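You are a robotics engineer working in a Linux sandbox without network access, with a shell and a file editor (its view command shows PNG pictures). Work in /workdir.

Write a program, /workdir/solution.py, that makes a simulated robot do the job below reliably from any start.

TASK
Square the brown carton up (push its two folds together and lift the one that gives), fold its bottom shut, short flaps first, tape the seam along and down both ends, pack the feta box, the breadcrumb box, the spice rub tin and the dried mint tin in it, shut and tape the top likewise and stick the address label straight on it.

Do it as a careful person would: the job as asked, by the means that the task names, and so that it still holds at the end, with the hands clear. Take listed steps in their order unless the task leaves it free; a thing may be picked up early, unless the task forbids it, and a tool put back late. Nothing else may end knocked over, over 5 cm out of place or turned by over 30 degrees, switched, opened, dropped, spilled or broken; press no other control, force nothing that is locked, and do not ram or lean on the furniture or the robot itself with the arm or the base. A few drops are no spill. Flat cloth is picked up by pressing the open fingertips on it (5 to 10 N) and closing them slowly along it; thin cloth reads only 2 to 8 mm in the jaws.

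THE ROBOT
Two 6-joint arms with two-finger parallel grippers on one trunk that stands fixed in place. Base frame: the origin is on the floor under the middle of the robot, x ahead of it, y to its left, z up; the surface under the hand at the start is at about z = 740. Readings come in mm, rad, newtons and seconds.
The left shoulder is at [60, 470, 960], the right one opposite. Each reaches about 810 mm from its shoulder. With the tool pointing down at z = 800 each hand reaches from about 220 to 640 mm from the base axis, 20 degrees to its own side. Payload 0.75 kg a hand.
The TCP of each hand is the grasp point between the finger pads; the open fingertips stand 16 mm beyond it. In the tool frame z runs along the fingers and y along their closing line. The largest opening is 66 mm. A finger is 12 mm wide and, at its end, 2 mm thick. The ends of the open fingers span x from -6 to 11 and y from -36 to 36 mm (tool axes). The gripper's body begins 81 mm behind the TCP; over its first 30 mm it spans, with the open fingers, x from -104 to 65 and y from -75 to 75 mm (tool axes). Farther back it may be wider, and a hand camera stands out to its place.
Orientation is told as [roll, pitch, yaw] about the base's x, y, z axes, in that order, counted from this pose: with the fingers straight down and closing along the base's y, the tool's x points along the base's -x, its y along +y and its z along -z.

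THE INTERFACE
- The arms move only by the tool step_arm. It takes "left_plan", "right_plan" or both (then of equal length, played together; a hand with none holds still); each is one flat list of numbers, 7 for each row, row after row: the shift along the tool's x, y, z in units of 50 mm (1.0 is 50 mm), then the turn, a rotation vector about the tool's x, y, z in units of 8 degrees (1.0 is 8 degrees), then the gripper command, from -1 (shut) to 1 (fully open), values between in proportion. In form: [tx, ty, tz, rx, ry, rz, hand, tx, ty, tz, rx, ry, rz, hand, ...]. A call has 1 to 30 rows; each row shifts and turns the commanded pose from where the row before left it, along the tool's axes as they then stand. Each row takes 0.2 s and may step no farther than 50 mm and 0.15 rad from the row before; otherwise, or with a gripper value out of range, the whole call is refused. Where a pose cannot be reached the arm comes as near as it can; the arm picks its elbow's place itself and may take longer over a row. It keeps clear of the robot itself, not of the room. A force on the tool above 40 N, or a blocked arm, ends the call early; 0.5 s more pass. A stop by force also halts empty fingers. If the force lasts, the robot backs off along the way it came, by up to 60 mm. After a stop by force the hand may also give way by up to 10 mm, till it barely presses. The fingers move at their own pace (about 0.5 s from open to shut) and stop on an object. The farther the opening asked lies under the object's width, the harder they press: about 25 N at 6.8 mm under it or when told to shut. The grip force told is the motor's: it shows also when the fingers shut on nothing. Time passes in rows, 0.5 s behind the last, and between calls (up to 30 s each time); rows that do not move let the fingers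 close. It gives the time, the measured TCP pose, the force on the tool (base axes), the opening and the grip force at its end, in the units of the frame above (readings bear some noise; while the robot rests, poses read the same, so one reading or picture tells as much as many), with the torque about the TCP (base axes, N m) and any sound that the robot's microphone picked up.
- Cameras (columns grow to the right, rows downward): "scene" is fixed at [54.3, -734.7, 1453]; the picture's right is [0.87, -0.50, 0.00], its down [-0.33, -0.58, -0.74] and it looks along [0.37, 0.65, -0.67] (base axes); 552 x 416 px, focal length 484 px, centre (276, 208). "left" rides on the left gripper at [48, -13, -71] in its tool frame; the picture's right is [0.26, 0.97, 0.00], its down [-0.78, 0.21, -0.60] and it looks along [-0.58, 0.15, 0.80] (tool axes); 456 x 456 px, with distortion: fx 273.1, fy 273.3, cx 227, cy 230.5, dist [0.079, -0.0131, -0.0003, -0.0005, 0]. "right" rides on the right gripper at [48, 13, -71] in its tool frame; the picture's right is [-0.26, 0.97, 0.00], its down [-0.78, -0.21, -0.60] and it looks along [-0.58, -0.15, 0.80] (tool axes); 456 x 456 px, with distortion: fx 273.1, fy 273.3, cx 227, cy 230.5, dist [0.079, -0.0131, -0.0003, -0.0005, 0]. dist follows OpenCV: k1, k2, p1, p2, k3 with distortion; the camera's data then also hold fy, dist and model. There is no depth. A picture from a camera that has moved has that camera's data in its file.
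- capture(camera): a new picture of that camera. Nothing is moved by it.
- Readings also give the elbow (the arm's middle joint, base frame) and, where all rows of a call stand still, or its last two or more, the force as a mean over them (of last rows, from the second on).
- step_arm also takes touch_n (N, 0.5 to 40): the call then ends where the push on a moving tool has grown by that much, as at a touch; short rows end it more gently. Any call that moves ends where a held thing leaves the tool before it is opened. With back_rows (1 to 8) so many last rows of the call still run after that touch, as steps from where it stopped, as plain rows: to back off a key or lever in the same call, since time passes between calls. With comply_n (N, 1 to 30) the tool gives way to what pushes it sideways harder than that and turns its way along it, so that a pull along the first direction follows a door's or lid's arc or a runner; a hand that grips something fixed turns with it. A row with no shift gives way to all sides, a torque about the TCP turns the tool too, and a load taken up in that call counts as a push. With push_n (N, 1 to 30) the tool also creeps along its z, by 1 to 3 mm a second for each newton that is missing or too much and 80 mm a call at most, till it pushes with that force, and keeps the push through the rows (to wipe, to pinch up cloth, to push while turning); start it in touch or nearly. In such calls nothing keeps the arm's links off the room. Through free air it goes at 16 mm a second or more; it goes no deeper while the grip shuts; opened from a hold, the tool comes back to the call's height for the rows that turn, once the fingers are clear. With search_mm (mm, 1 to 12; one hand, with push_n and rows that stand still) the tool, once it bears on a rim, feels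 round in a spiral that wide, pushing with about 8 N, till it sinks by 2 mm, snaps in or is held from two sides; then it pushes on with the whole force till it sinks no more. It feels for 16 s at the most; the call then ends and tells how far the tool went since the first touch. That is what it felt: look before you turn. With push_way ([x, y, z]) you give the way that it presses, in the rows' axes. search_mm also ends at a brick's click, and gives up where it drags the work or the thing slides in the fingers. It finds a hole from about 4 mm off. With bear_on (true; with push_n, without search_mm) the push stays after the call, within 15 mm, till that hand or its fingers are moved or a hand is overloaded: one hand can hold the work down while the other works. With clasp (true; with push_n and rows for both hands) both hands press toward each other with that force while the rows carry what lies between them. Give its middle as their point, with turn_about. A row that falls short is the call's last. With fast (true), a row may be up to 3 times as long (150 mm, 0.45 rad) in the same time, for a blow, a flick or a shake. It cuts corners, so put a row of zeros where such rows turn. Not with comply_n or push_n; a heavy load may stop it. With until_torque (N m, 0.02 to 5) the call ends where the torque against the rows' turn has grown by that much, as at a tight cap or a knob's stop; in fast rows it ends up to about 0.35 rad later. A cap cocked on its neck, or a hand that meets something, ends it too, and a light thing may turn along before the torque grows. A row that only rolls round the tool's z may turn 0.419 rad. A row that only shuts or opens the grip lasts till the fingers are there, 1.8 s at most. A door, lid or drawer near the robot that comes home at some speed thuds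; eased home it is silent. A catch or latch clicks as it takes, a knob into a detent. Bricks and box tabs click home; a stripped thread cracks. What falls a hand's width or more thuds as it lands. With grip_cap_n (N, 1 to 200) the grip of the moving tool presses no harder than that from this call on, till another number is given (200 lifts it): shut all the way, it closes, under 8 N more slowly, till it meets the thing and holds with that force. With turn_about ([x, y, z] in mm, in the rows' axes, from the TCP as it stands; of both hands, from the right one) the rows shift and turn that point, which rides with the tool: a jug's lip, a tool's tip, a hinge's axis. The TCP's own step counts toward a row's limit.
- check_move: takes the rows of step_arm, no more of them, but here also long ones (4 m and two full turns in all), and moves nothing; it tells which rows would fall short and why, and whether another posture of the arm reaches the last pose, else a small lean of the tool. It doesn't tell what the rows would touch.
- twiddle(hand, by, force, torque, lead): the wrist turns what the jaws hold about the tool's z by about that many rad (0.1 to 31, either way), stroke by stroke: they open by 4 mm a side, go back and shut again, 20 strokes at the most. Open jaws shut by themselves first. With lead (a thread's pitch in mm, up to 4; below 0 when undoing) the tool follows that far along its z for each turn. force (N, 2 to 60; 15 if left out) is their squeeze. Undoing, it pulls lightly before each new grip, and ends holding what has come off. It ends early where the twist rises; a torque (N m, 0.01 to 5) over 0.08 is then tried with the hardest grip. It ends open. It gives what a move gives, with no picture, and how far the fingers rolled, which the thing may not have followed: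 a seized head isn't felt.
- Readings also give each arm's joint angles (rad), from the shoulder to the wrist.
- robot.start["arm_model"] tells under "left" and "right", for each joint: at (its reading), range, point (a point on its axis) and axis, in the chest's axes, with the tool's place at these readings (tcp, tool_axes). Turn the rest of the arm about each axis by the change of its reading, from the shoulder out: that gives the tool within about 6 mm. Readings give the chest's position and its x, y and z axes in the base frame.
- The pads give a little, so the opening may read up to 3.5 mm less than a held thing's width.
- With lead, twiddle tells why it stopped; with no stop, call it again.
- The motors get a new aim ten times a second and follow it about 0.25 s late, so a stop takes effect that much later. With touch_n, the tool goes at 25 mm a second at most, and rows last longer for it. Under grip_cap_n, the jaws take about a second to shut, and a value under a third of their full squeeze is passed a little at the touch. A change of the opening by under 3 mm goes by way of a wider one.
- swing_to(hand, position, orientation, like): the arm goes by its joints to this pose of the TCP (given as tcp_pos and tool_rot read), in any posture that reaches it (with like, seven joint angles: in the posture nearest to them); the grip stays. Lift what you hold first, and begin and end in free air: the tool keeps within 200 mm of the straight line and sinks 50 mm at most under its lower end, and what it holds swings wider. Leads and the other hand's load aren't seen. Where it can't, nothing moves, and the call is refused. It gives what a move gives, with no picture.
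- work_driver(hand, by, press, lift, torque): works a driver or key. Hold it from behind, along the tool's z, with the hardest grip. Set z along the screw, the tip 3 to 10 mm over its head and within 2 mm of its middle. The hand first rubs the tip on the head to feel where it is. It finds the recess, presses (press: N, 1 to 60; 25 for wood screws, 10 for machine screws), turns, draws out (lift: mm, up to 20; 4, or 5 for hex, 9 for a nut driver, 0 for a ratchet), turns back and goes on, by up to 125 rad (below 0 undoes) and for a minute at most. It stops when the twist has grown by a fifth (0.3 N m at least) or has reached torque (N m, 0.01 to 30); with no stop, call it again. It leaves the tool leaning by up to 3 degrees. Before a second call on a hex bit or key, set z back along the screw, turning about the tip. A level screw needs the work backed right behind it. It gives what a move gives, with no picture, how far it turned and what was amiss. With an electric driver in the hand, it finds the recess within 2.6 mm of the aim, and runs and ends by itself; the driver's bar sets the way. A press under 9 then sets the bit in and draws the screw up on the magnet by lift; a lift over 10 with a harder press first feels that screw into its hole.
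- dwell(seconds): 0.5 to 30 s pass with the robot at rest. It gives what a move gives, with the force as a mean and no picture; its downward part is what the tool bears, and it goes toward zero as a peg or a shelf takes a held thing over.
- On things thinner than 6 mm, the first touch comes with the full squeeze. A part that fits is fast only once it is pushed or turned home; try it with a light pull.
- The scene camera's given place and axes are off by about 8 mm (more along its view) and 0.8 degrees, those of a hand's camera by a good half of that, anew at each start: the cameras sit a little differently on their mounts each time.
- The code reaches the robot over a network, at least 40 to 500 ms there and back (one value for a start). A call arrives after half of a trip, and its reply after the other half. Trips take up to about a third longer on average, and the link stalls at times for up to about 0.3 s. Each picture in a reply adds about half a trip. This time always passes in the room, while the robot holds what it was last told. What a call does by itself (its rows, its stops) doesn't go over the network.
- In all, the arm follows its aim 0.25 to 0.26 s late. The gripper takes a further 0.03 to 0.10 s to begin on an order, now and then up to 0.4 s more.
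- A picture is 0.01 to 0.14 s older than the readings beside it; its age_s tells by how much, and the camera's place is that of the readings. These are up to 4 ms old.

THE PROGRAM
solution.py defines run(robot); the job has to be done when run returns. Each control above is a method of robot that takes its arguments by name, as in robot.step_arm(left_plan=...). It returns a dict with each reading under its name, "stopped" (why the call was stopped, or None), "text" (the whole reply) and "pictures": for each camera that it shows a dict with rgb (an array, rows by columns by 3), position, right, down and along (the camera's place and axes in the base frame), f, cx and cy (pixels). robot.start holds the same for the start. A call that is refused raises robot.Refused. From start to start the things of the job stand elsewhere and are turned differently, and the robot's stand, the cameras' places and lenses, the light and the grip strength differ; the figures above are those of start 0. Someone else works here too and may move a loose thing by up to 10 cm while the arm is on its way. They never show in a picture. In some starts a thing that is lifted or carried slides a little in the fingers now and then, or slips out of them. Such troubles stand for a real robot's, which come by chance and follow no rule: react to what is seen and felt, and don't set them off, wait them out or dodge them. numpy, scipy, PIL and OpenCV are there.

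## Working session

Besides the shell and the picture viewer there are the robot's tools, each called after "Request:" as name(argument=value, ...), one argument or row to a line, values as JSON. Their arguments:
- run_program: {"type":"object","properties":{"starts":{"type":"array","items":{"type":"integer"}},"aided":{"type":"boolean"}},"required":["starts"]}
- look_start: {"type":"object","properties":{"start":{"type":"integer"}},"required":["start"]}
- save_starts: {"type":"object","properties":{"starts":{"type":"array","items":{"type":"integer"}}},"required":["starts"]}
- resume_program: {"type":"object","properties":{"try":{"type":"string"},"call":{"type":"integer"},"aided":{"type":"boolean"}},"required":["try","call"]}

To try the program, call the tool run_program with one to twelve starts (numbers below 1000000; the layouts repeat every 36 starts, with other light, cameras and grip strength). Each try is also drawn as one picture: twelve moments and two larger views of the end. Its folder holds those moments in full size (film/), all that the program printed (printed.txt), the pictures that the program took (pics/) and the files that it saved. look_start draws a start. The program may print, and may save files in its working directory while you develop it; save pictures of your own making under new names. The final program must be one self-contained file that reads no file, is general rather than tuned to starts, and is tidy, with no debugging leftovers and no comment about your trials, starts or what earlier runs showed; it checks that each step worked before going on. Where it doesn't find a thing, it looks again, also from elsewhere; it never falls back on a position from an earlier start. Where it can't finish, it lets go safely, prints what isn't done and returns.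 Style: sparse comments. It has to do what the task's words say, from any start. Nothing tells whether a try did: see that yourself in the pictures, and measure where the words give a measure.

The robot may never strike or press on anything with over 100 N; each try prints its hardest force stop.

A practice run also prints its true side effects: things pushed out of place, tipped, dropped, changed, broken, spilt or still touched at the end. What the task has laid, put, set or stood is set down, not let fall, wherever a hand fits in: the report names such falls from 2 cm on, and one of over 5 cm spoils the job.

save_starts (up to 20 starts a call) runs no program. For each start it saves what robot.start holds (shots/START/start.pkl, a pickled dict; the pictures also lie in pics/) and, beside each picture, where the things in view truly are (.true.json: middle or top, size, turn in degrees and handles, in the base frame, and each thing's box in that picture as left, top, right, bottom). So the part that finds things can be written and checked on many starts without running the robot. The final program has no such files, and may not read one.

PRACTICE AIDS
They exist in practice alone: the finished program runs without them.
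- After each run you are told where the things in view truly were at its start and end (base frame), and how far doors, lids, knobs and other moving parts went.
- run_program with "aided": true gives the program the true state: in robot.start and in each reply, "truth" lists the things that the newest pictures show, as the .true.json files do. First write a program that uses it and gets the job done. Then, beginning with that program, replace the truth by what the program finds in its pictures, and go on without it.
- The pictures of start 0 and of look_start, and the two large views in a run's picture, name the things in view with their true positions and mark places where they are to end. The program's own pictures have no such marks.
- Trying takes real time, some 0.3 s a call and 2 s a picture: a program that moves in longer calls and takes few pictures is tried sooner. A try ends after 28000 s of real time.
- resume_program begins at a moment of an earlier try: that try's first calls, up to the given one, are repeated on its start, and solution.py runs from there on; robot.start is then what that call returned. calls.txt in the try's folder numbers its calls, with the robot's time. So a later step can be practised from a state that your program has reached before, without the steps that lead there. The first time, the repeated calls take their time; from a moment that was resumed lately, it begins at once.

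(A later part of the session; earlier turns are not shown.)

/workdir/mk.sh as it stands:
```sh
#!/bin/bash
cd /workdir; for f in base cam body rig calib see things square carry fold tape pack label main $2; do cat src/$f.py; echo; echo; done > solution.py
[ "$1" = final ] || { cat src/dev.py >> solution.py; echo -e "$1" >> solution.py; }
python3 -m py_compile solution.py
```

View /workdir/v/a.png

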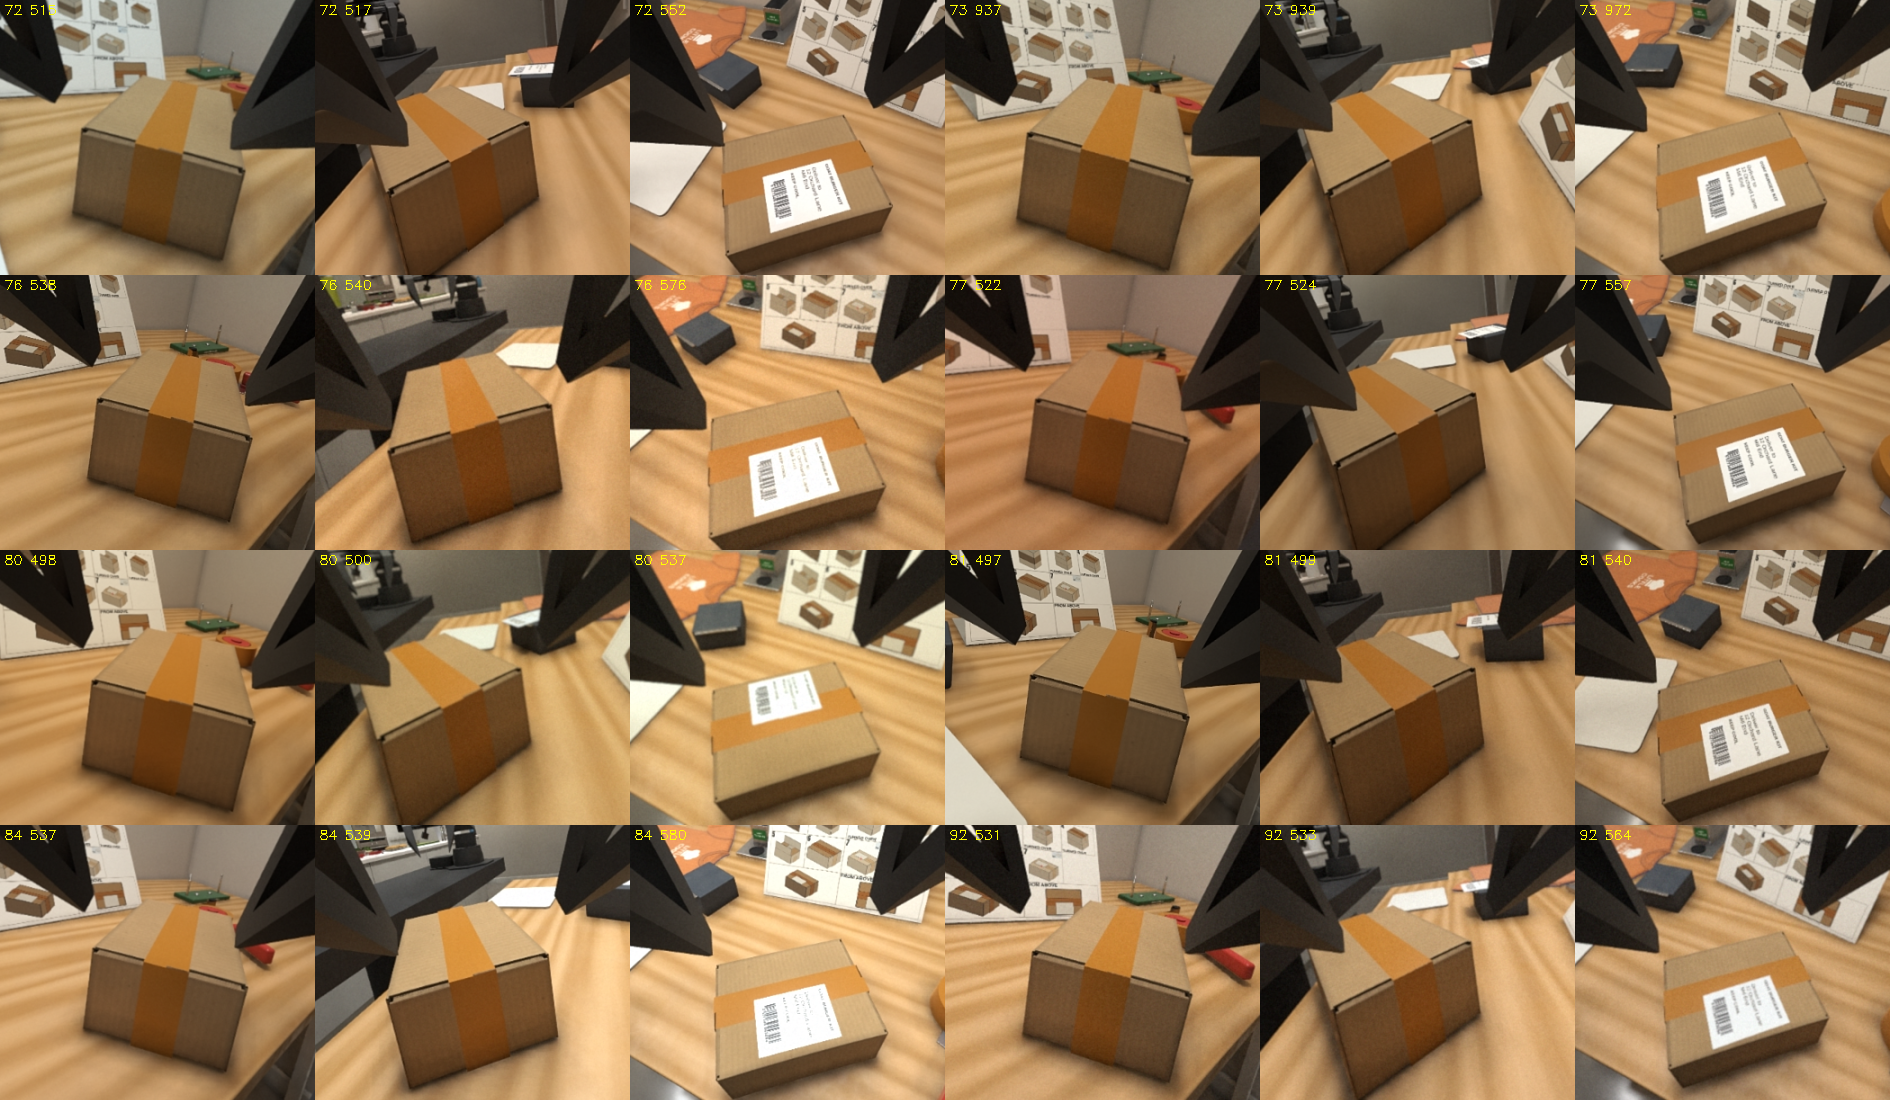

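```bash
cd /workdir; while pgrep -f harness.py >/dev/null; do sleep 5; done; cut -c1-230 h_all.txt; ./mk.sh 'LAST=10'
```

```text
0 ok t=1054 p=65 cpu=17 drag2[-13 -16  18] (29,35)/25>[ 340 -150](44,20) set_down:r=2 set_down:r=2 pin_aside:l:lim=-1
1 ok t=1040 p=65 cpu=9 (35,35)/25>[ 340 -150](44,20) set_down:r=2 pin_aside:l:lim=-1
2 ok t=1034 p=65 cpu=18 drag2[-78 -48   4] (35,20)/25>[ 315 -175](44,20) set_down:r=2 pin_aside:l:lim=-1
3 ok t=1054 p=67 cpu=11 drag2[  4 -19  25] (35,35)/25>[405 -95](44,5) set_down:r=2 pin_aside:l:lim=-1
4 ok t=1058 p=67 cpu=10 drag2[-10 -27   0] (29,35)/25>[405 -95](44,5) set_down:r=2 pin_aside:l:lim=-1
5 ok t=1035 p=65 cpu=9 (29,20)/25>[405 -95](44,5) set_down:r=2 pin_aside:l:lim=-1
6 ok t=1041 p=65 cpu=9 (35,20)/25>[ 340 -150](44,20) set_down:r=2 pin_aside:l:lim=-1
7 ok t=1044 p=65 cpu=9 (35,20)/25>[405 -95](44,5) set_down:r=2 pin_aside:l:lim=-1
8 ok t=1044 p=65 cpu=11 drag2[-9  2 16] (40,35)/25>[405 -95](44,5) set_down:r=2 set_down:r=2 pin_aside:l:lim=-1
9 ok t=1044 p=65 cpu=12 drag2[ 1 -3 12] (29,20)/25>[ 340 -150](44,20) set_down:r=4 pin_aside:l:lim=-1
10 ok t=1034 p=65 cpu=11 drag2[ 24 -14   0] (29,20)/25>[405 -95](44,5) set_down:r=-1 pin_aside:l:lim=-1
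11 ok t=1051 p=67 cpu=14 drag1[-23 -87   0] drag2[-50  -5 -60] (35,20)/25>[ 315 -175](44,5) set_down:r=4 pin_aside:l:lim=-1
12 ok t=1049 p=67 cpu=11 drag2[-43   7   0] (29,35)/25>[405 -95](44,5) set_down:r=2 pin_aside:l:lim=-1
13 ok t=1045 p=65 cpu=9 (35,35)/25>[405 -95](44,5) set_down:r=2 pin_aside:l:lim=-1
14 ok t=1033 p=65 cpu=11 drag2[ -6 -43   0] (29,20)/25>[405 -95](44,5) set_down:r=-1 pin_aside:l:lim=-1
15 ok t=1052 p=67 cpu=15 drag2[-87 -23   0] drag2[-4 -2 15] (35,35)/25>[ 315 -175](44,5) set_down:r=4 pin_aside:l:lim=-1
16 ok t=1054 p=67 cpu=22 drag2[-46 -46   0] drag2[ 1  4 20] (29,35)/25>[ 315 -175](44,5) set_down:r=2 pin_aside:l:lim=-1
17 ok t=1062 p=67 cpu=11 drag2[ 8 -5 11] (35,35)/25>[405 -95](44,5) set_down:r=2 pin_aside:l:lim=-1
18 ok t=1040 p=65 cpu=11 drag1[-17  63   0] (35,20)/25>[ 375 -135](44,5) set_down:r=2 pin_aside:l:lim=-1
19 ok t=1043 p=65 cpu=9 (40,35)/25>[ 405 -122](50,5) set_down:r=2 pin_aside:l:lim=-1
20 ok t=1044 p=65 cpu=9 (35,35)/25>[405 -95](44,5) set_down:r=2 pin_aside:l:lim=-1
21 ok t=1048 p=65 cpu=9 (35,35)/25>[ 340 -150](44,20) set_down:r=2 pin_aside:l:lim=-1
22 ok t=1043 p=65 cpu=9 (35,20)/25>[405 -95](44,5) set_down:r=2 pin_aside:l:lim=-1
23 ok t=1042 p=65 cpu=9 (35,20)/25>[405 -95](44,5) set_down:r=2 pin_aside:l:lim=-1
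24 ok t=1041 p=65 cpu=9 (35,35)/25>[ 340 -150](44,20) set_down:r=2 pin_aside:l:lim=-1
25 ok t=1036 p=65 cpu=9 (35,35)/25>[405 -95](44,5) set_down:r=2 pin_aside:l:lim=-1
26 ok t=1028 p=65 cpu=12 drag1[-17  63   0] (35,20)/25>[ 375 -135](44,5) set_down:r=2 pin_aside:l:lim=-1
27 ok t=1046 p=65 cpu=9 (29,20)/25>[405 -95](44,5) set_down:r=2 pin_aside:l:lim=-1
28 ok t=1026 p=65 cpu=12 drag2[-28 -22   0] (29,35)/25>[ 375 -135](44,5) set_down:r=2 set_down:r=2 pin_aside:l:lim=-1
29 ok t=1027 p=65 cpu=13 drag1[-87 -23   0] drag1[-17  10   0] (35,35)/25>[ 315 -175](44,5) clasp_and_turn:r=4 set_down:r=4 set_down:r=4 pin_aside:l:lim=-4
30 ok t=1057 p=65 cpu=13 drag2[-42 -45   0] (29,35)/25>[ 375 -135](44,5) set_down:r=-1 pin_aside:l:lim=-1
31 ok t=1062 p=65 cpu=11 (35,20)/25>[ 340 -150](44,20) set_down:r=2 pin_aside:l:lim=-1
32 ok t=1037 p=65 cpu=10 (35,20)/25>[405 -95](44,5) set_down:r=2 pin_aside:l:lim=-1
33 ok t=1034 p=65 cpu=10 (35,35)/25>[ 340 -150](44,20) set_down:r=2 pin_aside:l:lim=-1
34 ok t=1084 p=65 cpu=14 drag2[-21 -76   0] (29,35)/25>[ 375 -135](44,5) set_down:r=-1 set_down:r=2 pin_aside:l:lim=-1
35 ok t=1056 p=65 cpu=13 drag2[ -7 -40   3] (29,35)/25>[ 340 -150](44,20) pin_aside:l:lim=-1
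```

Request:
run_program(
  starts=[115,119,121,129,130,133,137,138,142,143],
  aided=true,
)

```text
start 115: the program ran to its end; ended at 1069 s after 533 calls; force stops 0; side effects: none; picture: runs/069_start115/film.png
truly, at the start (base frame, mm): brown carton middle [422.0, -60.0, 742.0], turned -90.0 degrees; feta box middle [425.0, 256.0, 766.0], turned 177.0 degrees; brown carton inside top [377.0, -60.0, 823.0], turned -90.0 degrees; breadcrumb box middle [430.0, 352.0, 768.0], turned 177.0 degrees; spice rub tin middle [315.0, 262.0, 767.0], turned 87.0 degrees; dried mint tin middle [321.0, 357.0, 769.0], turned 87.0 degrees; address label middle [581.0, 160.0, 815.0], turned -90.0 degrees; goods board middle [380.0, 306.0, 744.0], turned 87.0 degrees; brown carton left bottom flap middle [335.0, -25.0, 748.0], turned to 0.0 degrees (shut 90.0, open 0.0); brown carton front bottom flap middle [331.0, -60.0, 742.0], turned to 0.0 degrees (shut 90.0, open 0.0); brown carton left wall middle [422.0, -25.0, 748.0], turned to 2.0 degrees (shut 90.0, open 0.0); brown carton back bottom flap middle [331.0, -220.0, 751.0], turned to 0.0 degrees (shut 90.0, open 0.0); brown carton back wall middle [422.0, -220.0, 751.0], turned to 178.0 degrees (shut 90.0, open 0.0); label feeder middle [607.0, 160.0, 777.0], turned -90.0 degrees; brown carton left top flap middle [509.0, -25.0, 748.0], turned to 0.0 degrees (shut 90.0, open 0.0); brown carton front top flap middle [513.0, -60.0, 742.0], turned to 0.0 degrees (shut 90.0, open 0.0)
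truly, at the end (base frame, mm): brown carton middle [455.0, -167.0, 792.0], turned -53.0 degrees; address label middle [361.0, -241.0, 845.0], turned -143.0 degrees; brown carton right top flap middle [436.0, -279.0, 839.0], turned to 89.9 degrees (shut 90.0, open 0.0); brown carton back top flap middle [359.0, -244.0, 843.0], turned to 90.2 degrees (shut 90.0, open 0.0); brown carton front top flap middle [423.0, -192.0, 843.0], turned to 90.2 degrees (shut 90.0, open 0.0); brown carton right wall middle [461.0, -311.0, 792.0], turned to 88.8 degrees (shut 90.0, open 0.0); brown carton back wall middle [326.0, -268.0, 792.0], turned to 91.2 degrees (shut 90.0, open 0.0); brown carton left top flap middle [346.0, -156.0, 839.0], turned to 89.9 degrees (shut 90.0, open 0.0); red tape gun middle [439.0, -465.0, 769.0], turned 7.0 degrees; goods board middle [380.0, 306.0, 744.0], turned 87.0 degrees; brown carton left wall middle [321.0, -124.0, 792.0], turned to 88.8 degrees (shut 90.0, open 0.0)
truly, parts that move: brown carton left bottom flap turns from 90 (shut) to 0 (open) degrees: 0 at the start, 0 to 144 on the way, 89.8 at the end; brown carton front bottom flap turns from 90 (shut) to 0 (open) degrees: 0 at the start, 0 to 90.3 on the way, 90 at the end; brown carton left wall turns from 90 (shut) to 0 (open) degrees: 2 at the start, 2 to 135 on the way, 88.8 at the end; brown carton back bottom flap turns from 90 (shut) to 0 (open) degrees: 0 at the start, 0 to 90.3 on the way, 90 at the end; brown carton back wall turns from 90 (shut) to 0 (open) degrees: 178 at the start, 45 to 178 on the way, 91.2 at the end; brown carton left top flap turns from 90 (shut) to 0 (open) degrees: 0 at the start, 0 to 143.9 on the way, 89.9 at the end; brown carton front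 top flap turns from 90 (shut) to 0 (open) degrees: 0 at the start, -94.1 to 90.3 on the way, 90.2 at the end; brown carton right bottom flap turns from 90 (shut) to 0 (open) degrees: -0 at the start, -0 to 144.2 on the way, 89.8 at the end
Trouble: the breadcrumb box has been moved
D9@530/1062s

start 119: the program ran to its end; ended at 1205 s after 594 calls; force stops 0; side effects: none; picture: runs/069_start119/film.png
truly, at the start (base frame, mm): brown carton middle [384.0, -212.0, 742.0], turned -4.0 degrees; feta box middle [335.0, 109.0, 766.0], turned -3.0 degrees; brown carton inside top [381.0, -257.0, 823.0], turned -4.0 degrees; breadcrumb box middle [330.0, 14.0, 768.0], turned -3.0 degrees; spice rub tin middle [445.0, 103.0, 767.0], turned -93.0 degrees; dried mint tin middle [439.0, 7.0, 769.0], turned -93.0 degrees; address label middle [576.0, 25.0, 815.0], turned -92.0 degrees; brown carton front bottom flap middle [378.0, -304.0, 742.0], turned to 0.0 degrees (shut 90.0, open 0.0); brown carton left bottom flap middle [343.0, -297.0, 748.0], turned to 0.0 degrees (shut 90.0, open 0.0); brown carton back bottom flap middle [537.0, -314.0, 751.0], turned to 0.0 degrees (shut 90.0, open 0.0); brown carton left wall middle [349.0, -210.0, 748.0], turned to 2.0 degrees (shut 90.0, open 0.0); brown carton back wall middle [543.0, -223.0, 751.0], turned to 178.0 degrees (shut 90.0, open 0.0); brown carton right bottom flap middle [572.0, -313.0, 745.0], turned to -0.0 degrees (shut 90.0, open 0.0); brown carton left top flap middle [354.0, -123.0, 748.0], turned to 0.0 degrees (shut 90.0, open 0.0); brown carton front top flap middle [390.0, -121.0, 742.0], turned to 0.0 degrees (shut 90.0, open 0.0); goods board middle [380.0, 59.0,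 744.0], turned -93.0 degrees
truly, at the end (base frame, mm): brown carton middle [447.0, -169.0, 792.0], turned -53.0 degrees; address label middle [354.0, -242.0, 845.0], turned -141.0 degrees; brown carton right top flap middle [428.0, -280.0, 839.0], turned to 90.0 degrees (shut 90.0, open 0.0); brown carton back top flap middle [350.0, -245.0, 843.0], turned to 90.2 degrees (shut 90.0, open 0.0); brown carton front top flap middle [414.0, -194.0, 843.0], turned to 90.2 degrees (shut 90.0, open 0.0); brown carton right wall middle [453.0, -312.0, 792.0], turned to 89.0 degrees (shut 90.0, open 0.0); brown carton back wall middle [318.0, -270.0, 792.0], turned to 91.0 degrees (shut 90.0, open 0.0); brown carton left top flap middle [337.0, -159.0, 839.0], turned to 90.0 degrees (shut 90.0, open 0.0); brown carton left wall middle [311.0, -127.0, 792.0], turned to 89.0 degrees (shut 90.0, open 0.0); red tape gun middle [480.0, -634.0, 769.0], turned -16.0 degrees
truly, parts that move: brown carton front bottom flap turns from 90 (shut) to 0 (open) degrees: 0 at the start, 0 to 90.3 on the way, 90 at the end; brown carton left bottom flap turns from 90 (shut) to 0 (open) degrees: 0 at the start, 0 to 143.1 on the way, 89.8 at the end; brown carton back bottom flap turns from 90 (shut) to 0 (open) degrees: 0 at the start, -1.6 to 90.4 on the way, 90 at the end; brown carton left wall turns from 90 (shut) to 0 (open) degrees: 2 at the start, 2 to 135.1 on the way, 89 at the end; brown carton back wall turns from 90 (shut) to 0 (open) degrees: 178 at the start, 45 to 178 on the way, 91 at the end; brown carton right bottom flap turns from 90 (shut) to 0 (open) degrees: -0 at the start, -0 to 144 on the way, 89.8 at the end; brown carton left top flap turns from 90 (shut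) to 0 (open) degrees: 0 at the start, 0 to 143.1 on the way, 90 at the end; brown carton front top flap turns from 90 (shut) to 0 (open) degrees: 0 at the start, -95 to 90.3 on the way, 90.2 at the end
Trouble: the dried mint tin has been moved
D9@591/1198s

start 121: the program ran to its end; ended at 1123 s after 559 calls; force stops 0; side effects: none; picture: runs/069_start121/film.png
truly, at the start (base frame, mm): brown carton middle [477.0, -154.0, 742.0], turned -74.0 degrees; feta box middle [385.0, 123.0, 766.0], turned 95.0 degrees; brown carton inside top [434.0, -166.0, 823.0], turned -74.0 degrees; breadcrumb box middle [481.0, 131.0, 768.0], turned 95.0 degrees; spice rub tin middle [376.0, 233.0, 767.0], turned 5.0 degrees; dried mint tin middle [472.0, 240.0, 769.0], turned 5.0 degrees; address label middle [637.0, 98.0, 815.0], turned -91.0 degrees; goods board middle [429.0, 175.0, 744.0], turned 5.0 degrees; brown carton left bottom flap middle [383.0, -144.0, 748.0], turned to 0.0 degrees (shut 90.0, open 0.0); brown carton front bottom flap middle [389.0, -179.0, 742.0], turned to 0.0 degrees (shut 90.0, open 0.0); brown carton left wall middle [467.0, -120.0, 748.0], turned to 2.0 degrees (shut 90.0, open 0.0); brown carton back bottom flap middle [434.0, -333.0, 751.0], turned to 0.0 degrees (shut 90.0, open 0.0); brown carton left top flap middle [551.0, -96.0, 748.0], turned to 0.0 degrees (shut 90.0, open 0.0); brown carton front top flap middle [565.0, -128.0, 742.0], turned to 0.0 degrees (shut 90.0, open 0.0); brown carton back wall middle [522.0, -307.0, 751.0], turned to 178.0 degrees (shut 90.0, open 0.0); label feeder middle [663.0, 97.0, 777.0], turned -91.0 degrees
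truly, at the end (base frame, mm): brown carton middle [458.0, -173.0, 792.0], turned -51.0 degrees; address label middle [365.0, -247.0, 845.0], turned -142.0 degrees; brown carton right top flap middle [442.0, -286.0, 839.0], turned to 90.0 degrees (shut 90.0, open 0.0); brown carton back top flap middle [365.0, -253.0, 843.0], turned to 90.3 degrees (shut 90.0, open 0.0); brown carton front top flap middle [427.0, -199.0, 843.0], turned to 90.2 degrees (shut 90.0, open 0.0); brown carton back wall middle [333.0, -278.0, 792.0], turned to 91.5 degrees (shut 90.0, open 0.0); brown carton right wall middle [468.0, -317.0, 792.0], turned to 88.5 degrees (shut 90.0, open 0.0); brown carton left top flap middle [349.0, -166.0, 839.0], turned to 90.0 degrees (shut 90.0, open 0.0); red tape gun middle [465.0, -564.0, 769.0], turned 3.0 degrees; brown carton left wall middle [323.0, -135.0, 792.0], turned to 88.5 degrees (shut 90.0, open 0.0); goods board middle [429.0, 175.0, 744.0], turned 5.0 degrees
truly, parts that move: brown carton left bottom flap turns from 90 (shut) to 0 (open) degrees: 0 at the start, 0 to 144.3 on the way, 89.8 at the end; brown carton front bottom flap turns from 90 (shut) to 0 (open) degrees: 0 at the start, 0 to 90.3 on the way, 90 at the end; brown carton left wall turns from 90 (shut) to 0 (open) degrees: 2 at the start, 2 to 135 on the way, 88.5 at the end; brown carton back bottom flap turns from 90 (shut) to 0 (open) degrees: 0 at the start, 0 to 90.3 on the way, 90 at the end; brown carton left top flap turns from 90 (shut) to 0 (open) degrees: 0 at the start, 0 to 144.5 on the way, 90 at the end; brown carton front top flap turns from 90 (shut) to 0 (open) degrees: 0 at the start, -96.4 to 90.3 on the way, 90.2 at the end; brown carton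 back wall turns from 90 (shut) to 0 (open) degrees: 178 at the start, 45 to 178 on the way, 91.5 at the end; brown carton back top flap turns from 90 (shut) to 0 (open) degrees: 0 at the start, -88.8 to 90.3 on the way, 90.3 at the end
D9@556/1116s

start 129: the program ran to its end; ended at 1408 s after 680 calls; force stops 0; side effects: none; picture: runs/069_start129/film.png
truly, at the start (base frame, mm): brown carton middle [448.0, -135.0, 742.0], turned -72.0 degrees; feta box middle [310.0, 222.0, 766.0], turned 2.0 degrees; brown carton inside top [406.0, -149.0, 823.0], turned -72.0 degrees; breadcrumb box middle [313.0, 127.0, 768.0], turned 2.0 degrees; spice rub tin middle [419.0, 226.0, 767.0], turned -88.0 degrees; dried mint tin middle [422.0, 130.0, 769.0], turned -88.0 degrees; address label middle [594.0, 78.0, 815.0], turned -97.0 degrees; brown carton left bottom flap middle [354.0, -129.0, 748.0], turned to 0.0 degrees (shut 90.0, open 0.0); brown carton front bottom flap middle [361.0, -164.0, 742.0], turned to 0.0 degrees (shut 90.0, open 0.0); brown carton left wall middle [437.0, -102.0, 748.0], turned to 2.0 degrees (shut 90.0, open 0.0); goods board middle [359.0, 176.0, 744.0], turned -88.0 degrees; brown carton left top flap middle [520.0, -74.0, 748.0], turned to 0.0 degrees (shut 90.0, open 0.0); brown carton front top flap middle [535.0, -106.0, 742.0], turned to 0.0 degrees (shut 90.0, open 0.0); brown carton back bottom flap middle [411.0, -316.0, 751.0], turned to 0.0 degrees (shut 90.0, open 0.0); brown carton back wall middle [498.0, -287.0, 751.0], turned to 178.0 degrees (shut 90.0, open 0.0); brown carton right bottom flap middle [426.0, -348.0, 745.0], turned to -0.0 degrees (shut 90.0, open 0.0)
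truly, at the end (base frame, mm): brown carton middle [453.0, -156.0, 792.0], turned -51.0 degrees; address label middle [361.0, -231.0, 845.0], turned -141.0 degrees; brown carton right top flap middle [437.0, -269.0, 839.0], turned to 89.9 degrees (shut 90.0, open 0.0); brown carton back top flap middle [359.0, -236.0, 843.0], turned to 90.2 degrees (shut 90.0, open 0.0); brown carton front top flap middle [421.0, -181.0, 843.0], turned to 90.2 degrees (shut 90.0, open 0.0); brown carton right wall middle [463.0, -300.0, 792.0], turned to 88.5 degrees (shut 90.0, open 0.0); brown carton back wall middle [327.0, -261.0, 792.0], turned to 91.5 degrees (shut 90.0, open 0.0); brown carton left top flap middle [343.0, -148.0, 839.0], turned to 89.9 degrees (shut 90.0, open 0.0); red tape gun middle [459.0, -565.0, 769.0], turned -9.0 degrees; goods board middle [359.0, 176.0, 744.0], turned -88.0 degrees; brown carton left wall middle [317.0, -117.0, 792.0], turned to 88.5 degrees (shut 90.0, open 0.0)
truly, parts that move: brown carton left bottom flap turns from 90 (shut) to 0 (open) degrees: 0 at the start, 0 to 144.4 on the way, 89.8 at the end; brown carton front bottom flap turns from 90 (shut) to 0 (open) degrees: 0 at the start, 0 to 90.3 on the way, 90 at the end; brown carton left wall turns from 90 (shut) to 0 (open) degrees: 2 at the start, 2 to 135.1 on the way, 88.5 at the end; brown carton left top flap turns from 90 (shut) to 0 (open) degrees: 0 at the start, 0 to 144.5 on the way, 89.9 at the end; brown carton front top flap turns from 90 (shut) to 0 (open) degrees: 0 at the start, -103.9 to 90.3 on the way, 90.2 at the end; brown carton back bottom flap turns from 90 (shut) to 0 (open) degrees: 0 at the start, 0 to 90.3 on the way, 90 at the end; brown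 carton back wall turns from 90 (shut) to 0 (open) degrees: 178 at the start, 45 to 178 on the way, 91.5 at the end; brown carton right bottom flap turns from 90 (shut) to 0 (open) degrees: -0 at the start, -0 to 144.1 on the way, 89.8 at the end
473 SOUND ['cross_edge'] snap, rip
475 SOUND ['tear_off'] snap
Trouble: the tape does not run along the seam
518 SOUND ['cross_edge'] snap, rip
520 SOUND ['tear_off'] snap
Trouble: the tape does not run along the seam
565 SOUND ['cross_edge'] snap, rip
567 SOUND ['tear_off'] snap
Trouble: the tape does not run along the seam
D9@677/1400s

start 130: the program ran to its end; ended at 1184 s after 607 calls; force stops 0; side effects: none; picture: runs/069_start130/film.png
truly, at the start (base frame, mm): brown carton middle [445.0, -181.0, 742.0], turned -79.0 degrees; feta box middle [323.0, 254.0, 766.0], turned 4.0 degrees; brown carton inside top [402.0, -189.0, 823.0], turned -79.0 degrees; breadcrumb box middle [330.0, 158.0, 768.0], turned 4.0 degrees; spice rub tin middle [433.0, 262.0, 767.0], turned -86.0 degrees; dried mint tin middle [440.0, 166.0, 769.0], turned -86.0 degrees; address label middle [582.0, 83.0, 815.0], turned -85.0 degrees; brown carton left bottom flap middle [353.0, -163.0, 748.0], turned to 0.0 degrees (shut 90.0, open 0.0); brown carton front bottom flap middle [356.0, -199.0, 742.0], turned to 0.0 degrees (shut 90.0, open 0.0); goods board middle [374.0, 209.0, 744.0], turned -86.0 degrees; brown carton left wall middle [439.0, -146.0, 748.0], turned to 2.0 degrees (shut 90.0, open 0.0); brown carton back bottom flap middle [387.0, -355.0, 751.0], turned to 0.0 degrees (shut 90.0, open 0.0); brown carton left top flap middle [524.0, -129.0, 748.0], turned to 0.0 degrees (shut 90.0,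 open 0.0); brown carton back wall middle [476.0, -338.0, 751.0], turned to 178.0 degrees (shut 90.0, open 0.0); brown carton front top flap middle [535.0, -163.0, 742.0], turned to 0.0 degrees (shut 90.0, open 0.0); brown carton back top flap middle [566.0, -320.0, 751.0], turned to 0.0 degrees (shut 90.0, open 0.0)
truly, at the end (base frame, mm): brown carton middle [445.0, -167.0, 792.0], turned -54.0 degrees; address label middle [348.0, -236.0, 845.0], turned -144.0 degrees; brown carton right top flap middle [424.0, -278.0, 839.0], turned to 90.0 degrees (shut 90.0, open 0.0); brown carton back top flap middle [347.0, -241.0, 843.0], turned to 90.3 degrees (shut 90.0, open 0.0); brown carton front top flap middle [412.0, -191.0, 843.0], turned to 90.2 degrees (shut 90.0, open 0.0); brown carton right wall middle [448.0, -311.0, 792.0], turned to 88.7 degrees (shut 90.0, open 0.0); brown carton back wall middle [314.0, -265.0, 792.0], turned to 91.3 degrees (shut 90.0, open 0.0); brown carton left top flap middle [336.0, -154.0, 839.0], turned to 90.0 degrees (shut 90.0, open 0.0); goods board middle [374.0, 210.0, 744.0], turned -86.0 degrees; red tape gun middle [462.0, -589.0, 769.0], turned 2.0 degrees; brown carton left wall middle [312.0, -121.0, 792.0], turned to 88.7 degrees (shut 90.0, open 0.0)
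truly, parts that move: brown carton left bottom flap turns from 90 (shut) to 0 (open) degrees: 0 at the start, 0 to 144.2 on the way, 89.8 at the end; brown carton front bottom flap turns from 90 (shut) to 0 (open) degrees: 0 at the start, 0 to 90.3 on the way, 90 at the end; brown carton left wall turns from 90 (shut) to 0 (open) degrees: 2 at the start, 2 to 135 on the way, 88.7 at the end; brown carton back bottom flap turns from 90 (shut) to 0 (open) degrees: 0 at the start, 0 to 90.3 on the way, 90 at the end; brown carton left top flap turns from 90 (shut) to 0 (open) degrees: 0 at the start, 0 to 144.3 on the way, 90 at the end; brown carton back wall turns from 90 (shut) to 0 (open) degrees: 178 at the start, 45 to 178 on the way, 91.3 at the end; brown carton front top flap turns from 90 (shut) to 0 (open) degrees: 0 at the start, -95.6 to 90.3 on the way, 90.2 at the end; brown carton back top flap turns from 90 (shut) to 0 (open) degrees: 0 at the start, -87.3 to 90.3 on the way, 90.3 at the end
266 STOP ['pick_up']
Trouble: stopped in row 4 (left hand): the held thing left the tool; the commanded pose is now the measured one
Trouble: the spice rub tin did not show from close by
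D9@604/1177s

start 133: the program ran to its end; ended at 1219 s after 553 calls; force stops 0; side effects: none; picture: runs/069_start133/film.png
truly, at the start (base frame, mm): brown carton middle [460.0, -163.0, 742.0], turned -90.0 degrees; feta box middle [443.0, 239.0, 766.0], turned -92.0 degrees; brown carton inside top [415.0, -163.0, 823.0], turned -90.0 degrees; breadcrumb box middle [347.0, 243.0, 768.0], turned -92.0 degrees; spice rub tin middle [439.0, 129.0, 767.0], turned 178.0 degrees; dried mint tin middle [343.0, 133.0, 769.0], turned 178.0 degrees; address label middle [581.0, 60.0, 815.0], turned -90.0 degrees; brown carton left bottom flap middle [372.0, -128.0, 748.0], turned to 0.0 degrees (shut 90.0, open 0.0); brown carton front bottom flap middle [368.0, -163.0, 742.0], turned to 0.0 degrees (shut 90.0, open 0.0); brown carton left wall middle [459.0, -128.0, 748.0], turned to 2.0 degrees (shut 90.0, open 0.0); brown carton back bottom flap middle [369.0, -323.0, 751.0], turned to 0.0 degrees (shut 90.0, open 0.0); brown carton back wall middle [460.0, -323.0, 751.0], turned to 178.0 degrees (shut 90.0, open 0.0); goods board middle [393.0, 193.0, 744.0], turned 178.0 degrees; brown carton right bottom flap middle [373.0, -358.0, 745.0], turned to -0.0 degrees (shut 90.0, open 0.0); brown carton left top flap middle [547.0, -127.0, 748.0], turned to 0.0 degrees (shut 90.0, open 0.0); brown carton front top flap middle [551.0, -162.0, 742.0], turned to 0.0 degrees (shut 90.0, open 0.0)
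truly, at the end (base frame, mm): brown carton middle [462.0, -178.0, 792.0], turned -51.0 degrees; address label middle [369.0, -253.0, 845.0], turned -141.0 degrees; brown carton back top flap middle [368.0, -257.0, 843.0], turned to 90.3 degrees (shut 90.0, open 0.0); brown carton right top flap middle [447.0, -290.0, 839.0], turned to 90.0 degrees (shut 90.0, open 0.0); brown carton front top flap middle [430.0, -203.0, 843.0], turned to 90.2 degrees (shut 90.0, open 0.0); brown carton back wall middle [337.0, -283.0, 792.0], turned to 91.1 degrees (shut 90.0, open 0.0); brown carton right wall middle [473.0, -321.0, 792.0], turned to 88.9 degrees (shut 90.0, open 0.0); brown carton left top flap middle [352.0, -171.0, 839.0], turned to 90.0 degrees (shut 90.0, open 0.0); red tape gun middle [443.0, -568.0, 769.0], turned 1.0 degrees; brown carton left wall middle [326.0, -140.0, 792.0], turned to 88.9 degrees (shut 90.0, open 0.0); goods board middle [393.0, 193.0, 744.0], turned 178.0 degrees
truly, parts that move: brown carton left bottom flap turns from 90 (shut) to 0 (open) degrees: 0 at the start, 0 to 143.9 on the way, 89.8 at the end; brown carton front bottom flap turns from 90 (shut) to 0 (open) degrees: 0 at the start, 0 to 90.3 on the way, 90 at the end; brown carton left wall turns from 90 (shut) to 0 (open) degrees: 2 at the start, 2 to 135 on the way, 88.9 at the end; brown carton back bottom flap turns from 90 (shut) to 0 (open) degrees: 0 at the start, 0 to 90.3 on the way, 90 at the end; brown carton back wall turns from 90 (shut) to 0 (open) degrees: 178 at the start, 45 to 178 on the way, 91.1 at the end; brown carton right bottom flap turns from 90 (shut) to 0 (open) degrees: -0 at the start, -0 to 143.4 on the way, 89.8 at the end; brown carton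 left top flap turns from 90 (shut) to 0 (open) degrees: 0 at the start, 0 to 144.1 on the way, 90 at the end; brown carton front top flap turns from 90 (shut) to 0 (open) degrees: 0 at the start, -97.9 to 90.3 on the way, 90.2 at the end
D9@550/1210s

start 137: the program ran to its end; ended at 1172 s after 540 calls; force stops 0; side effects: none; picture: runs/069_start137/film.png
truly, at the start (base frame, mm): brown carton middle [461.0, -258.0, 742.0], turned -78.0 degrees; feta box middle [360.0, 63.0, 766.0], turned -3.0 degrees; brown carton inside top [417.0, -267.0, 823.0], turned -78.0 degrees; breadcrumb box middle [354.0, -33.0, 768.0], turned -3.0 degrees; spice rub tin middle [470.0, 56.0, 767.0], turned -93.0 degrees; dried mint tin middle [464.0, -39.0, 769.0], turned -93.0 degrees; address label middle [591.0, -29.0, 815.0], turned -112.0 degrees; goods board middle [405.0, 12.0, 744.0], turned -93.0 degrees; brown carton front bottom flap middle [371.0, -277.0, 742.0], turned to 0.0 degrees (shut 90.0, open 0.0); brown carton left bottom flap middle [368.0, -242.0, 748.0], turned to 0.0 degrees (shut 90.0, open 0.0); brown carton back bottom flap middle [405.0, -433.0, 751.0], turned to 0.0 degrees (shut 90.0, open 0.0); brown carton left wall middle [453.0, -223.0, 748.0], turned to 2.0 degrees (shut 90.0, open 0.0); brown carton back wall middle [495.0, -414.0, 751.0], turned to 178.0 degrees (shut 90.0, open 0.0); label feeder middle [615.0, -39.0, 777.0], turned -112.0 degrees; brown carton left top flap middle [539.0, -205.0, 748.0], turned to 0.0 degrees (shut 90.0, open 0.0); brown carton front top flap middle [550.0, -238.0, 742.0], turned to 0.0 degrees (shut 90.0, open 0.0)
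truly, at the end (base frame, mm): brown carton middle [432.0, -203.0, 792.0], turned -51.0 degrees; address label middle [396.0, -232.0, 845.0], turned -140.0 degrees; brown carton right top flap middle [416.0, -315.0, 839.0], turned to 90.0 degrees (shut 90.0, open 0.0); brown carton back top flap middle [339.0, -283.0, 843.0], turned to 90.0 degrees (shut 90.0, open 0.0); brown carton front top flap middle [400.0, -228.0, 843.0], turned to 90.3 degrees (shut 90.0, open 0.0); brown carton right wall middle [443.0, -347.0, 792.0], turned to 88.5 degrees (shut 90.0, open 0.0); brown carton back wall middle [307.0, -308.0, 792.0], turned to 91.5 degrees (shut 90.0, open 0.0); brown carton left top flap middle [323.0, -195.0, 839.0], turned to 90.0 degrees (shut 90.0, open 0.0); brown carton left wall middle [296.0, -164.0, 792.0], turned to 88.5 degrees (shut 90.0, open 0.0); red tape gun middle [476.0, -612.0, 769.0], turned -6.0 degrees
truly, parts that move: brown carton front bottom flap turns from 90 (shut) to 0 (open) degrees: 0 at the start, -0.1 to 90.3 on the way, 90 at the end; brown carton left bottom flap turns from 90 (shut) to 0 (open) degrees: 0 at the start, 0 to 143.5 on the way, 89.7 at the end; brown carton back bottom flap turns from 90 (shut) to 0 (open) degrees: 0 at the start, -3.6 to 90.3 on the way, 90 at the end; brown carton left wall turns from 90 (shut) to 0 (open) degrees: 2 at the start, 2 to 135 on the way, 88.5 at the end; brown carton back wall turns from 90 (shut) to 0 (open) degrees: 178 at the start, 45 to 178 on the way, 91.5 at the end; brown carton left top flap turns from 90 (shut) to 0 (open) degrees: 0 at the start, 0 to 143.8 on the way, 90 at the end; brown carton front top flap turns from 90 (shut) to 0 (open) degrees: 0 at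 the start, -95.9 to 90.3 on the way, 90.3 at the end; brown carton back top flap turns from 90 (shut) to 0 (open) degrees: 0 at the start, -89.2 to 90.3 on the way, 90 at the end
D9@537/1164s

start 138: the program ran to its end; ended at 925 s after 414 calls; force stops 0; side effects: none; picture: runs/069_start138/film.png
truly, at the start (base frame, mm): brown carton middle [454.0, -149.0, 742.0], turned -106.0 degrees; feta box middle [483.0, 80.0, 766.0], turned -174.0 degrees; brown carton inside top [411.0, -137.0, 823.0], turned -106.0 degrees; breadcrumb box middle [473.0, 176.0, 768.0], turned -174.0 degrees; spice rub tin middle [374.0, 69.0, 767.0], turned 96.0 degrees; dried mint tin middle [364.0, 164.0, 769.0], turned 96.0 degrees; address label middle [617.0, 82.0, 815.0], turned -106.0 degrees; goods board middle [430.0, 123.0, 744.0], turned 96.0 degrees; brown carton left bottom flap middle [379.0, -92.0, 748.0], turned to 0.0 degrees (shut 90.0, open 0.0); brown carton front bottom flap middle [366.0, -124.0, 742.0], turned to 0.0 degrees (shut 90.0, open 0.0); brown carton back bottom flap middle [323.0, -278.0, 751.0], turned to 0.0 degrees (shut 90.0, open 0.0); brown carton left wall middle [463.0, -115.0, 748.0], turned to 2.0 degrees (shut 90.0, open 0.0); brown carton right bottom flap middle [317.0, -313.0, 745.0], turned to -0.0 degrees (shut 90.0, open 0.0); brown carton back wall middle [410.0, -303.0, 751.0], turned to 178.0 degrees (shut 90.0, open 0.0); brown carton right wall middle [401.0, -337.0, 745.0], turned to 2.0 degrees (shut 90.0, open 0.0); brown carton left top flap middle [548.0, -139.0, 748.0], turned to 0.0 degrees (shut 90.0, open 0.0)
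truly, at the end (base frame, mm): brown carton middle [450.0, -171.0, 792.0], turned -54.0 degrees; feta box middle [355.0, -240.0, 762.0], turned 37.0 degrees; brown carton inside top [384.0, -219.0, 748.0], turned -54.0 degrees; breadcrumb box middle [473.0, 176.0, 768.0], turned -174.0 degrees; spice rub tin middle [424.0, -192.0, 763.0], turned 102.0 degrees; dried mint tin middle [424.0, -192.0, 803.0], turned 133.0 degrees; address label middle [617.0, 82.0, 815.0], turned -106.0 degrees; brown carton right top flap middle [453.0, -314.0, 880.0], turned to 1.4 degrees (shut 90.0, open 0.0); brown carton back top flap middle [294.0, -288.0, 869.0], turned to -50.9 degrees (shut 90.0, open 0.0); brown carton right wall middle [453.0, -315.0, 792.0], turned to 88.4 degrees (shut 90.0, open 0.0); brown carton back wall middle [320.0, -270.0, 792.0], turned to 91.6 degrees (shut 90.0, open 0.0); brown carton left top flap middle [317.0, -126.0, 880.0], turned to 1.4 degrees (shut 90.0, open 0.0); brown carton front top flap middle [478.0, -151.0, 866.0], turned to -56.3 degrees (shut 90.0, open 0.0); brown carton right bottom flap middle [429.0, -283.0, 745.0], turned to 89.8 degrees (shut 90.0, open 0.0); brown carton back bottom flap middle [353.0, -246.0, 742.0], turned to 90.0 degrees (shut 90.0, open 0.0); brown carton front bottom flap middle [417.0, -195.0, 742.0], turned to 90.1 degrees (shut 90.0, open 0.0)
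truly, parts that move: brown carton left bottom flap turns from 90 (shut) to 0 (open) degrees: 0 at the start, 0 to 143.9 on the way, 89.8 at the end; brown carton front bottom flap turns from 90 (shut) to 0 (open) degrees: 0 at the start, -0.1 to 90.3 on the way, 90.1 at the end; brown carton back bottom flap turns from 90 (shut) to 0 (open) degrees: 0 at the start, 0 to 90.3 on the way, 90 at the end; brown carton left wall turns from 90 (shut) to 0 (open) degrees: 2 at the start, 2 to 135 on the way, 88.4 at the end; brown carton right bottom flap turns from 90 (shut) to 0 (open) degrees: -0 at the start, -0 to 143.7 on the way, 89.8 at the end; brown carton back wall turns from 90 (shut) to 0 (open) degrees: 178 at the start, 45 to 178 on the way, 91.6 at the end; brown carton right wall turns from 90 (shut) to 0 (open) degrees: 2 at the start, 2 to 135 on the way, 88.4 at the end; brown carton left top flap turns from 90 (shut) to 0 (open) degrees: 0 at the start, 0 to 6.8 on the way, 1.4 at the end
411 FAILED the breadcrumb box is out of reach ['fill', 'pack_all']

start 142: the program ran to its end; ended at 733 s after 378 calls; force stops 0; side effects: feta box was let fall 3 cm into its place; picture: runs/069_start142/film.png
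truly, at the start (base frame, mm): brown carton middle [409.0, -137.0, 742.0], turned -103.0 degrees; feta box middle [322.0, 155.0, 766.0], turned 6.0 degrees; brown carton inside top [366.0, -127.0, 823.0], turned -103.0 degrees; breadcrumb box middle [332.0, 59.0, 768.0], turned 6.0 degrees; spice rub tin middle [431.0, 166.0, 767.0], turned -84.0 degrees; dried mint tin middle [441.0, 70.0, 769.0], turned -84.0 degrees; address label middle [573.0, 34.0, 815.0], turned -85.0 degrees; goods board middle [375.0, 112.0, 744.0], turned -84.0 degrees; brown carton left bottom flap middle [332.0, -83.0, 748.0], turned to 0.0 degrees (shut 90.0, open 0.0); brown carton front bottom flap middle [320.0, -116.0, 742.0], turned to 0.0 degrees (shut 90.0, open 0.0); brown carton left wall middle [417.0, -103.0, 748.0], turned to 2.0 degrees (shut 90.0, open 0.0); brown carton back bottom flap middle [284.0, -272.0, 751.0], turned to 0.0 degrees (shut 90.0, open 0.0); brown carton back wall middle [373.0, -293.0, 751.0], turned to 178.0 degrees (shut 90.0, open 0.0); label feeder middle [599.0, 36.0, 777.0], turned -85.0 degrees; brown carton left top flap middle [502.0, -123.0, 748.0], turned to 0.0 degrees (shut 90.0, open 0.0); brown carton front top flap middle [498.0, -158.0, 742.0], turned to 0.0 degrees (shut 90.0, open 0.0)
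truly, at the end (base frame, mm): brown carton middle [453.0, -167.0, 792.0], turned -54.0 degrees; feta box middle [321.0, 74.0, 806.0], turned 4.0 degrees; brown carton inside top [387.0, -216.0, 748.0], turned -54.0 degrees; breadcrumb box middle [332.0, 59.0, 768.0], turned 6.0 degrees; spice rub tin middle [425.0, -192.0, 763.0], turned -107.0 degrees; dried mint tin middle [427.0, -191.0, 803.0], turned -77.0 degrees; address label middle [573.0, 34.0, 815.0], turned -85.0 degrees; brown carton right top flap middle [458.0, -311.0, 880.0], turned to 0.0 degrees (shut 90.0, open 0.0); brown carton back top flap middle [298.0, -286.0, 868.0], turned to -51.3 degrees (shut 90.0, open 0.0); brown carton right wall middle [457.0, -311.0, 792.0], turned to 88.7 degrees (shut 90.0, open 0.0); brown carton back wall middle [323.0, -267.0, 792.0], turned to 91.3 degrees (shut 90.0, open 0.0); brown carton left top flap middle [319.0, -123.0, 880.0], turned to -0.0 degrees (shut 90.0, open 0.0); brown carton front top flap middle [479.0, -148.0, 867.0], turned to -53.9 degrees (shut 90.0, open 0.0); brown carton right bottom flap middle [433.0, -279.0, 746.0], turned to 89.9 degrees (shut 90.0, open 0.0); brown carton back bottom flap middle [356.0, -243.0, 742.0], turned to 90.1 degrees (shut 90.0, open 0.0); brown carton left wall middle [319.0, -123.0, 792.0], turned to 88.7 degrees (shut 90.0, open 0.0)
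truly, parts that move: brown carton left bottom flap turns from 90 (shut) to 0 (open) degrees: 0 at the start, 0 to 143.7 on the way, 89.9 at the end; brown carton front bottom flap turns from 90 (shut) to 0 (open) degrees: 0 at the start, -0.1 to 90.4 on the way, 90.2 at the end; brown carton left wall turns from 90 (shut) to 0 (open) degrees: 2 at the start, 2 to 135 on the way, 88.7 at the end; brown carton back bottom flap turns from 90 (shut) to 0 (open) degrees: 0 at the start, 0 to 90.3 on the way, 90.1 at the end; brown carton back wall turns from 90 (shut) to 0 (open) degrees: 178 at the start, 45 to 178 on the way, 91.3 at the end; brown carton left top flap turns from 90 (shut) to 0 (open) degrees: 0 at the start, 0 to 0 on the way, -0 at the end; brown carton front top flap turns from 90 (shut) to 0 (open) degrees: 0 at the start, -93.4 to 0.9 on the way, -53.9 at the end; brown carton back top flap turns from 90 (shut) to 0 (open) degrees: 0 at the start, -88.9 to 1.3 on the way, -51.3 at the end
55 STOP ['drag']
Trouble: left hand out of reach, approached as far as the arm can: row 12 (row 12: the arm would meet the robot's body; short by 6.0 mm and 0.0 rad)
265 STOP ['set_down']
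Trouble: stopped in row 8 (left hand): the held thing left the tool; the commanded pose is now the measured one
375 FAILED the breadcrumb box is not in sight ['fill', 'pack_all', 'make_room', 'locate']

start 143: the program ran to its end; ended at 1352 s after 627 calls; force stops 0; side effects: none; picture: runs/069_start143/film.png
truly, at the start (base frame, mm): brown carton middle [418.0, -191.0, 742.0], turned -91.0 degrees; feta box middle [420.0, 38.0, 766.0], turned -177.0 degrees; brown carton inside top [374.0, -191.0, 823.0], turned -91.0 degrees; breadcrumb box middle [415.0, 133.0, 768.0], turned -177.0 degrees; spice rub tin middle [310.0, 32.0, 767.0], turned 93.0 degrees; dried mint tin middle [305.0, 128.0, 769.0], turned 93.0 degrees; address label middle [539.0, 48.0, 815.0], turned -83.0 degrees; goods board middle [370.0, 83.0, 744.0], turned 93.0 degrees; brown carton back wall middle [416.0, -351.0, 751.0], turned to 178.0 degrees (shut 90.0, open 0.0); brown carton back top flap middle [507.0, -353.0, 751.0], turned to 0.0 degrees (shut 90.0, open 0.0); label feeder middle [565.0, 51.0, 777.0], turned -83.0 degrees; brown carton right wall middle [415.0, -387.0, 745.0], turned to 2.0 degrees (shut 90.0, open 0.0); brown carton right top flap middle [503.0, -388.0, 745.0], turned to -0.0 degrees (shut 90.0, open 0.0); brown carton back bottom flap middle [324.0, -350.0, 751.0], turned to 0.0 degrees (shut 90.0, open 0.0); brown carton left bottom flap middle [331.0, -155.0, 748.0], turned to 0.0 degrees (shut 90.0, open 0.0); brown carton right bottom flap middle [328.0, -385.0, 745.0], turned to -0.0 degrees (shut 90.0, open 0.0)
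truly, at the end (base frame, mm): brown carton middle [458.0, -170.0, 792.0], turned -53.0 degrees; address label middle [365.0, -245.0, 845.0], turned -143.0 degrees; brown carton right top flap middle [438.0, -282.0, 839.0], turned to 90.0 degrees (shut 90.0, open 0.0); brown carton back top flap middle [361.0, -247.0, 843.0], turned to 90.3 degrees (shut 90.0, open 0.0); brown carton front top flap middle [425.0, -194.0, 843.0], turned to 90.2 degrees (shut 90.0, open 0.0); brown carton right wall middle [463.0, -314.0, 792.0], turned to 88.6 degrees (shut 90.0, open 0.0); brown carton back wall middle [329.0, -271.0, 792.0], turned to 91.4 degrees (shut 90.0, open 0.0); brown carton left top flap middle [349.0, -159.0, 839.0], turned to 90.0 degrees (shut 90.0, open 0.0); brown carton left wall middle [324.0, -127.0, 792.0], turned to 88.6 degrees (shut 90.0, open 0.0); red tape gun middle [427.0, -644.0, 769.0], turned -5.0 degrees; carton leaflet middle [722.0, -327.0, 873.0], turned -82.0 degrees
truly, parts that move: brown carton back wall turns from 90 (shut) to 0 (open) degrees: 178 at the start, 45 to 178 on the way, 91.4 at the end; brown carton back top flap turns from 90 (shut) to 0 (open) degrees: 0 at the start, -89 to 90.3 on the way, 90.3 at the end; brown carton right wall turns from 90 (shut) to 0 (open) degrees: 2 at the start, 2 to 135.1 on the way, 88.6 at the end; brown carton right top flap turns from 90 (shut) to 0 (open) degrees: -0 at the start, -0 to 144.5 on the way, 90 at the end; brown carton back bottom flap turns from 90 (shut) to 0 (open) degrees: 0 at the start, 0 to 90.3 on the way, 90 at the end; brown carton left bottom flap turns from 90 (shut) to 0 (open) degrees: 0 at the start, 0 to 143.9 on the way, 89.8 at the end; brown carton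 right bottom flap turns from 90 (shut) to 0 (open) degrees: -0 at the start, -0 to 144.5 on the way, 89.8 at the end; brown carton left wall turns from 90 (shut) to 0 (open) degrees: 2 at the start, 2 to 135.1 on the way, 88.6 at the end
Trouble: the dried mint tin did not show from close by
D9@624/1343s
```

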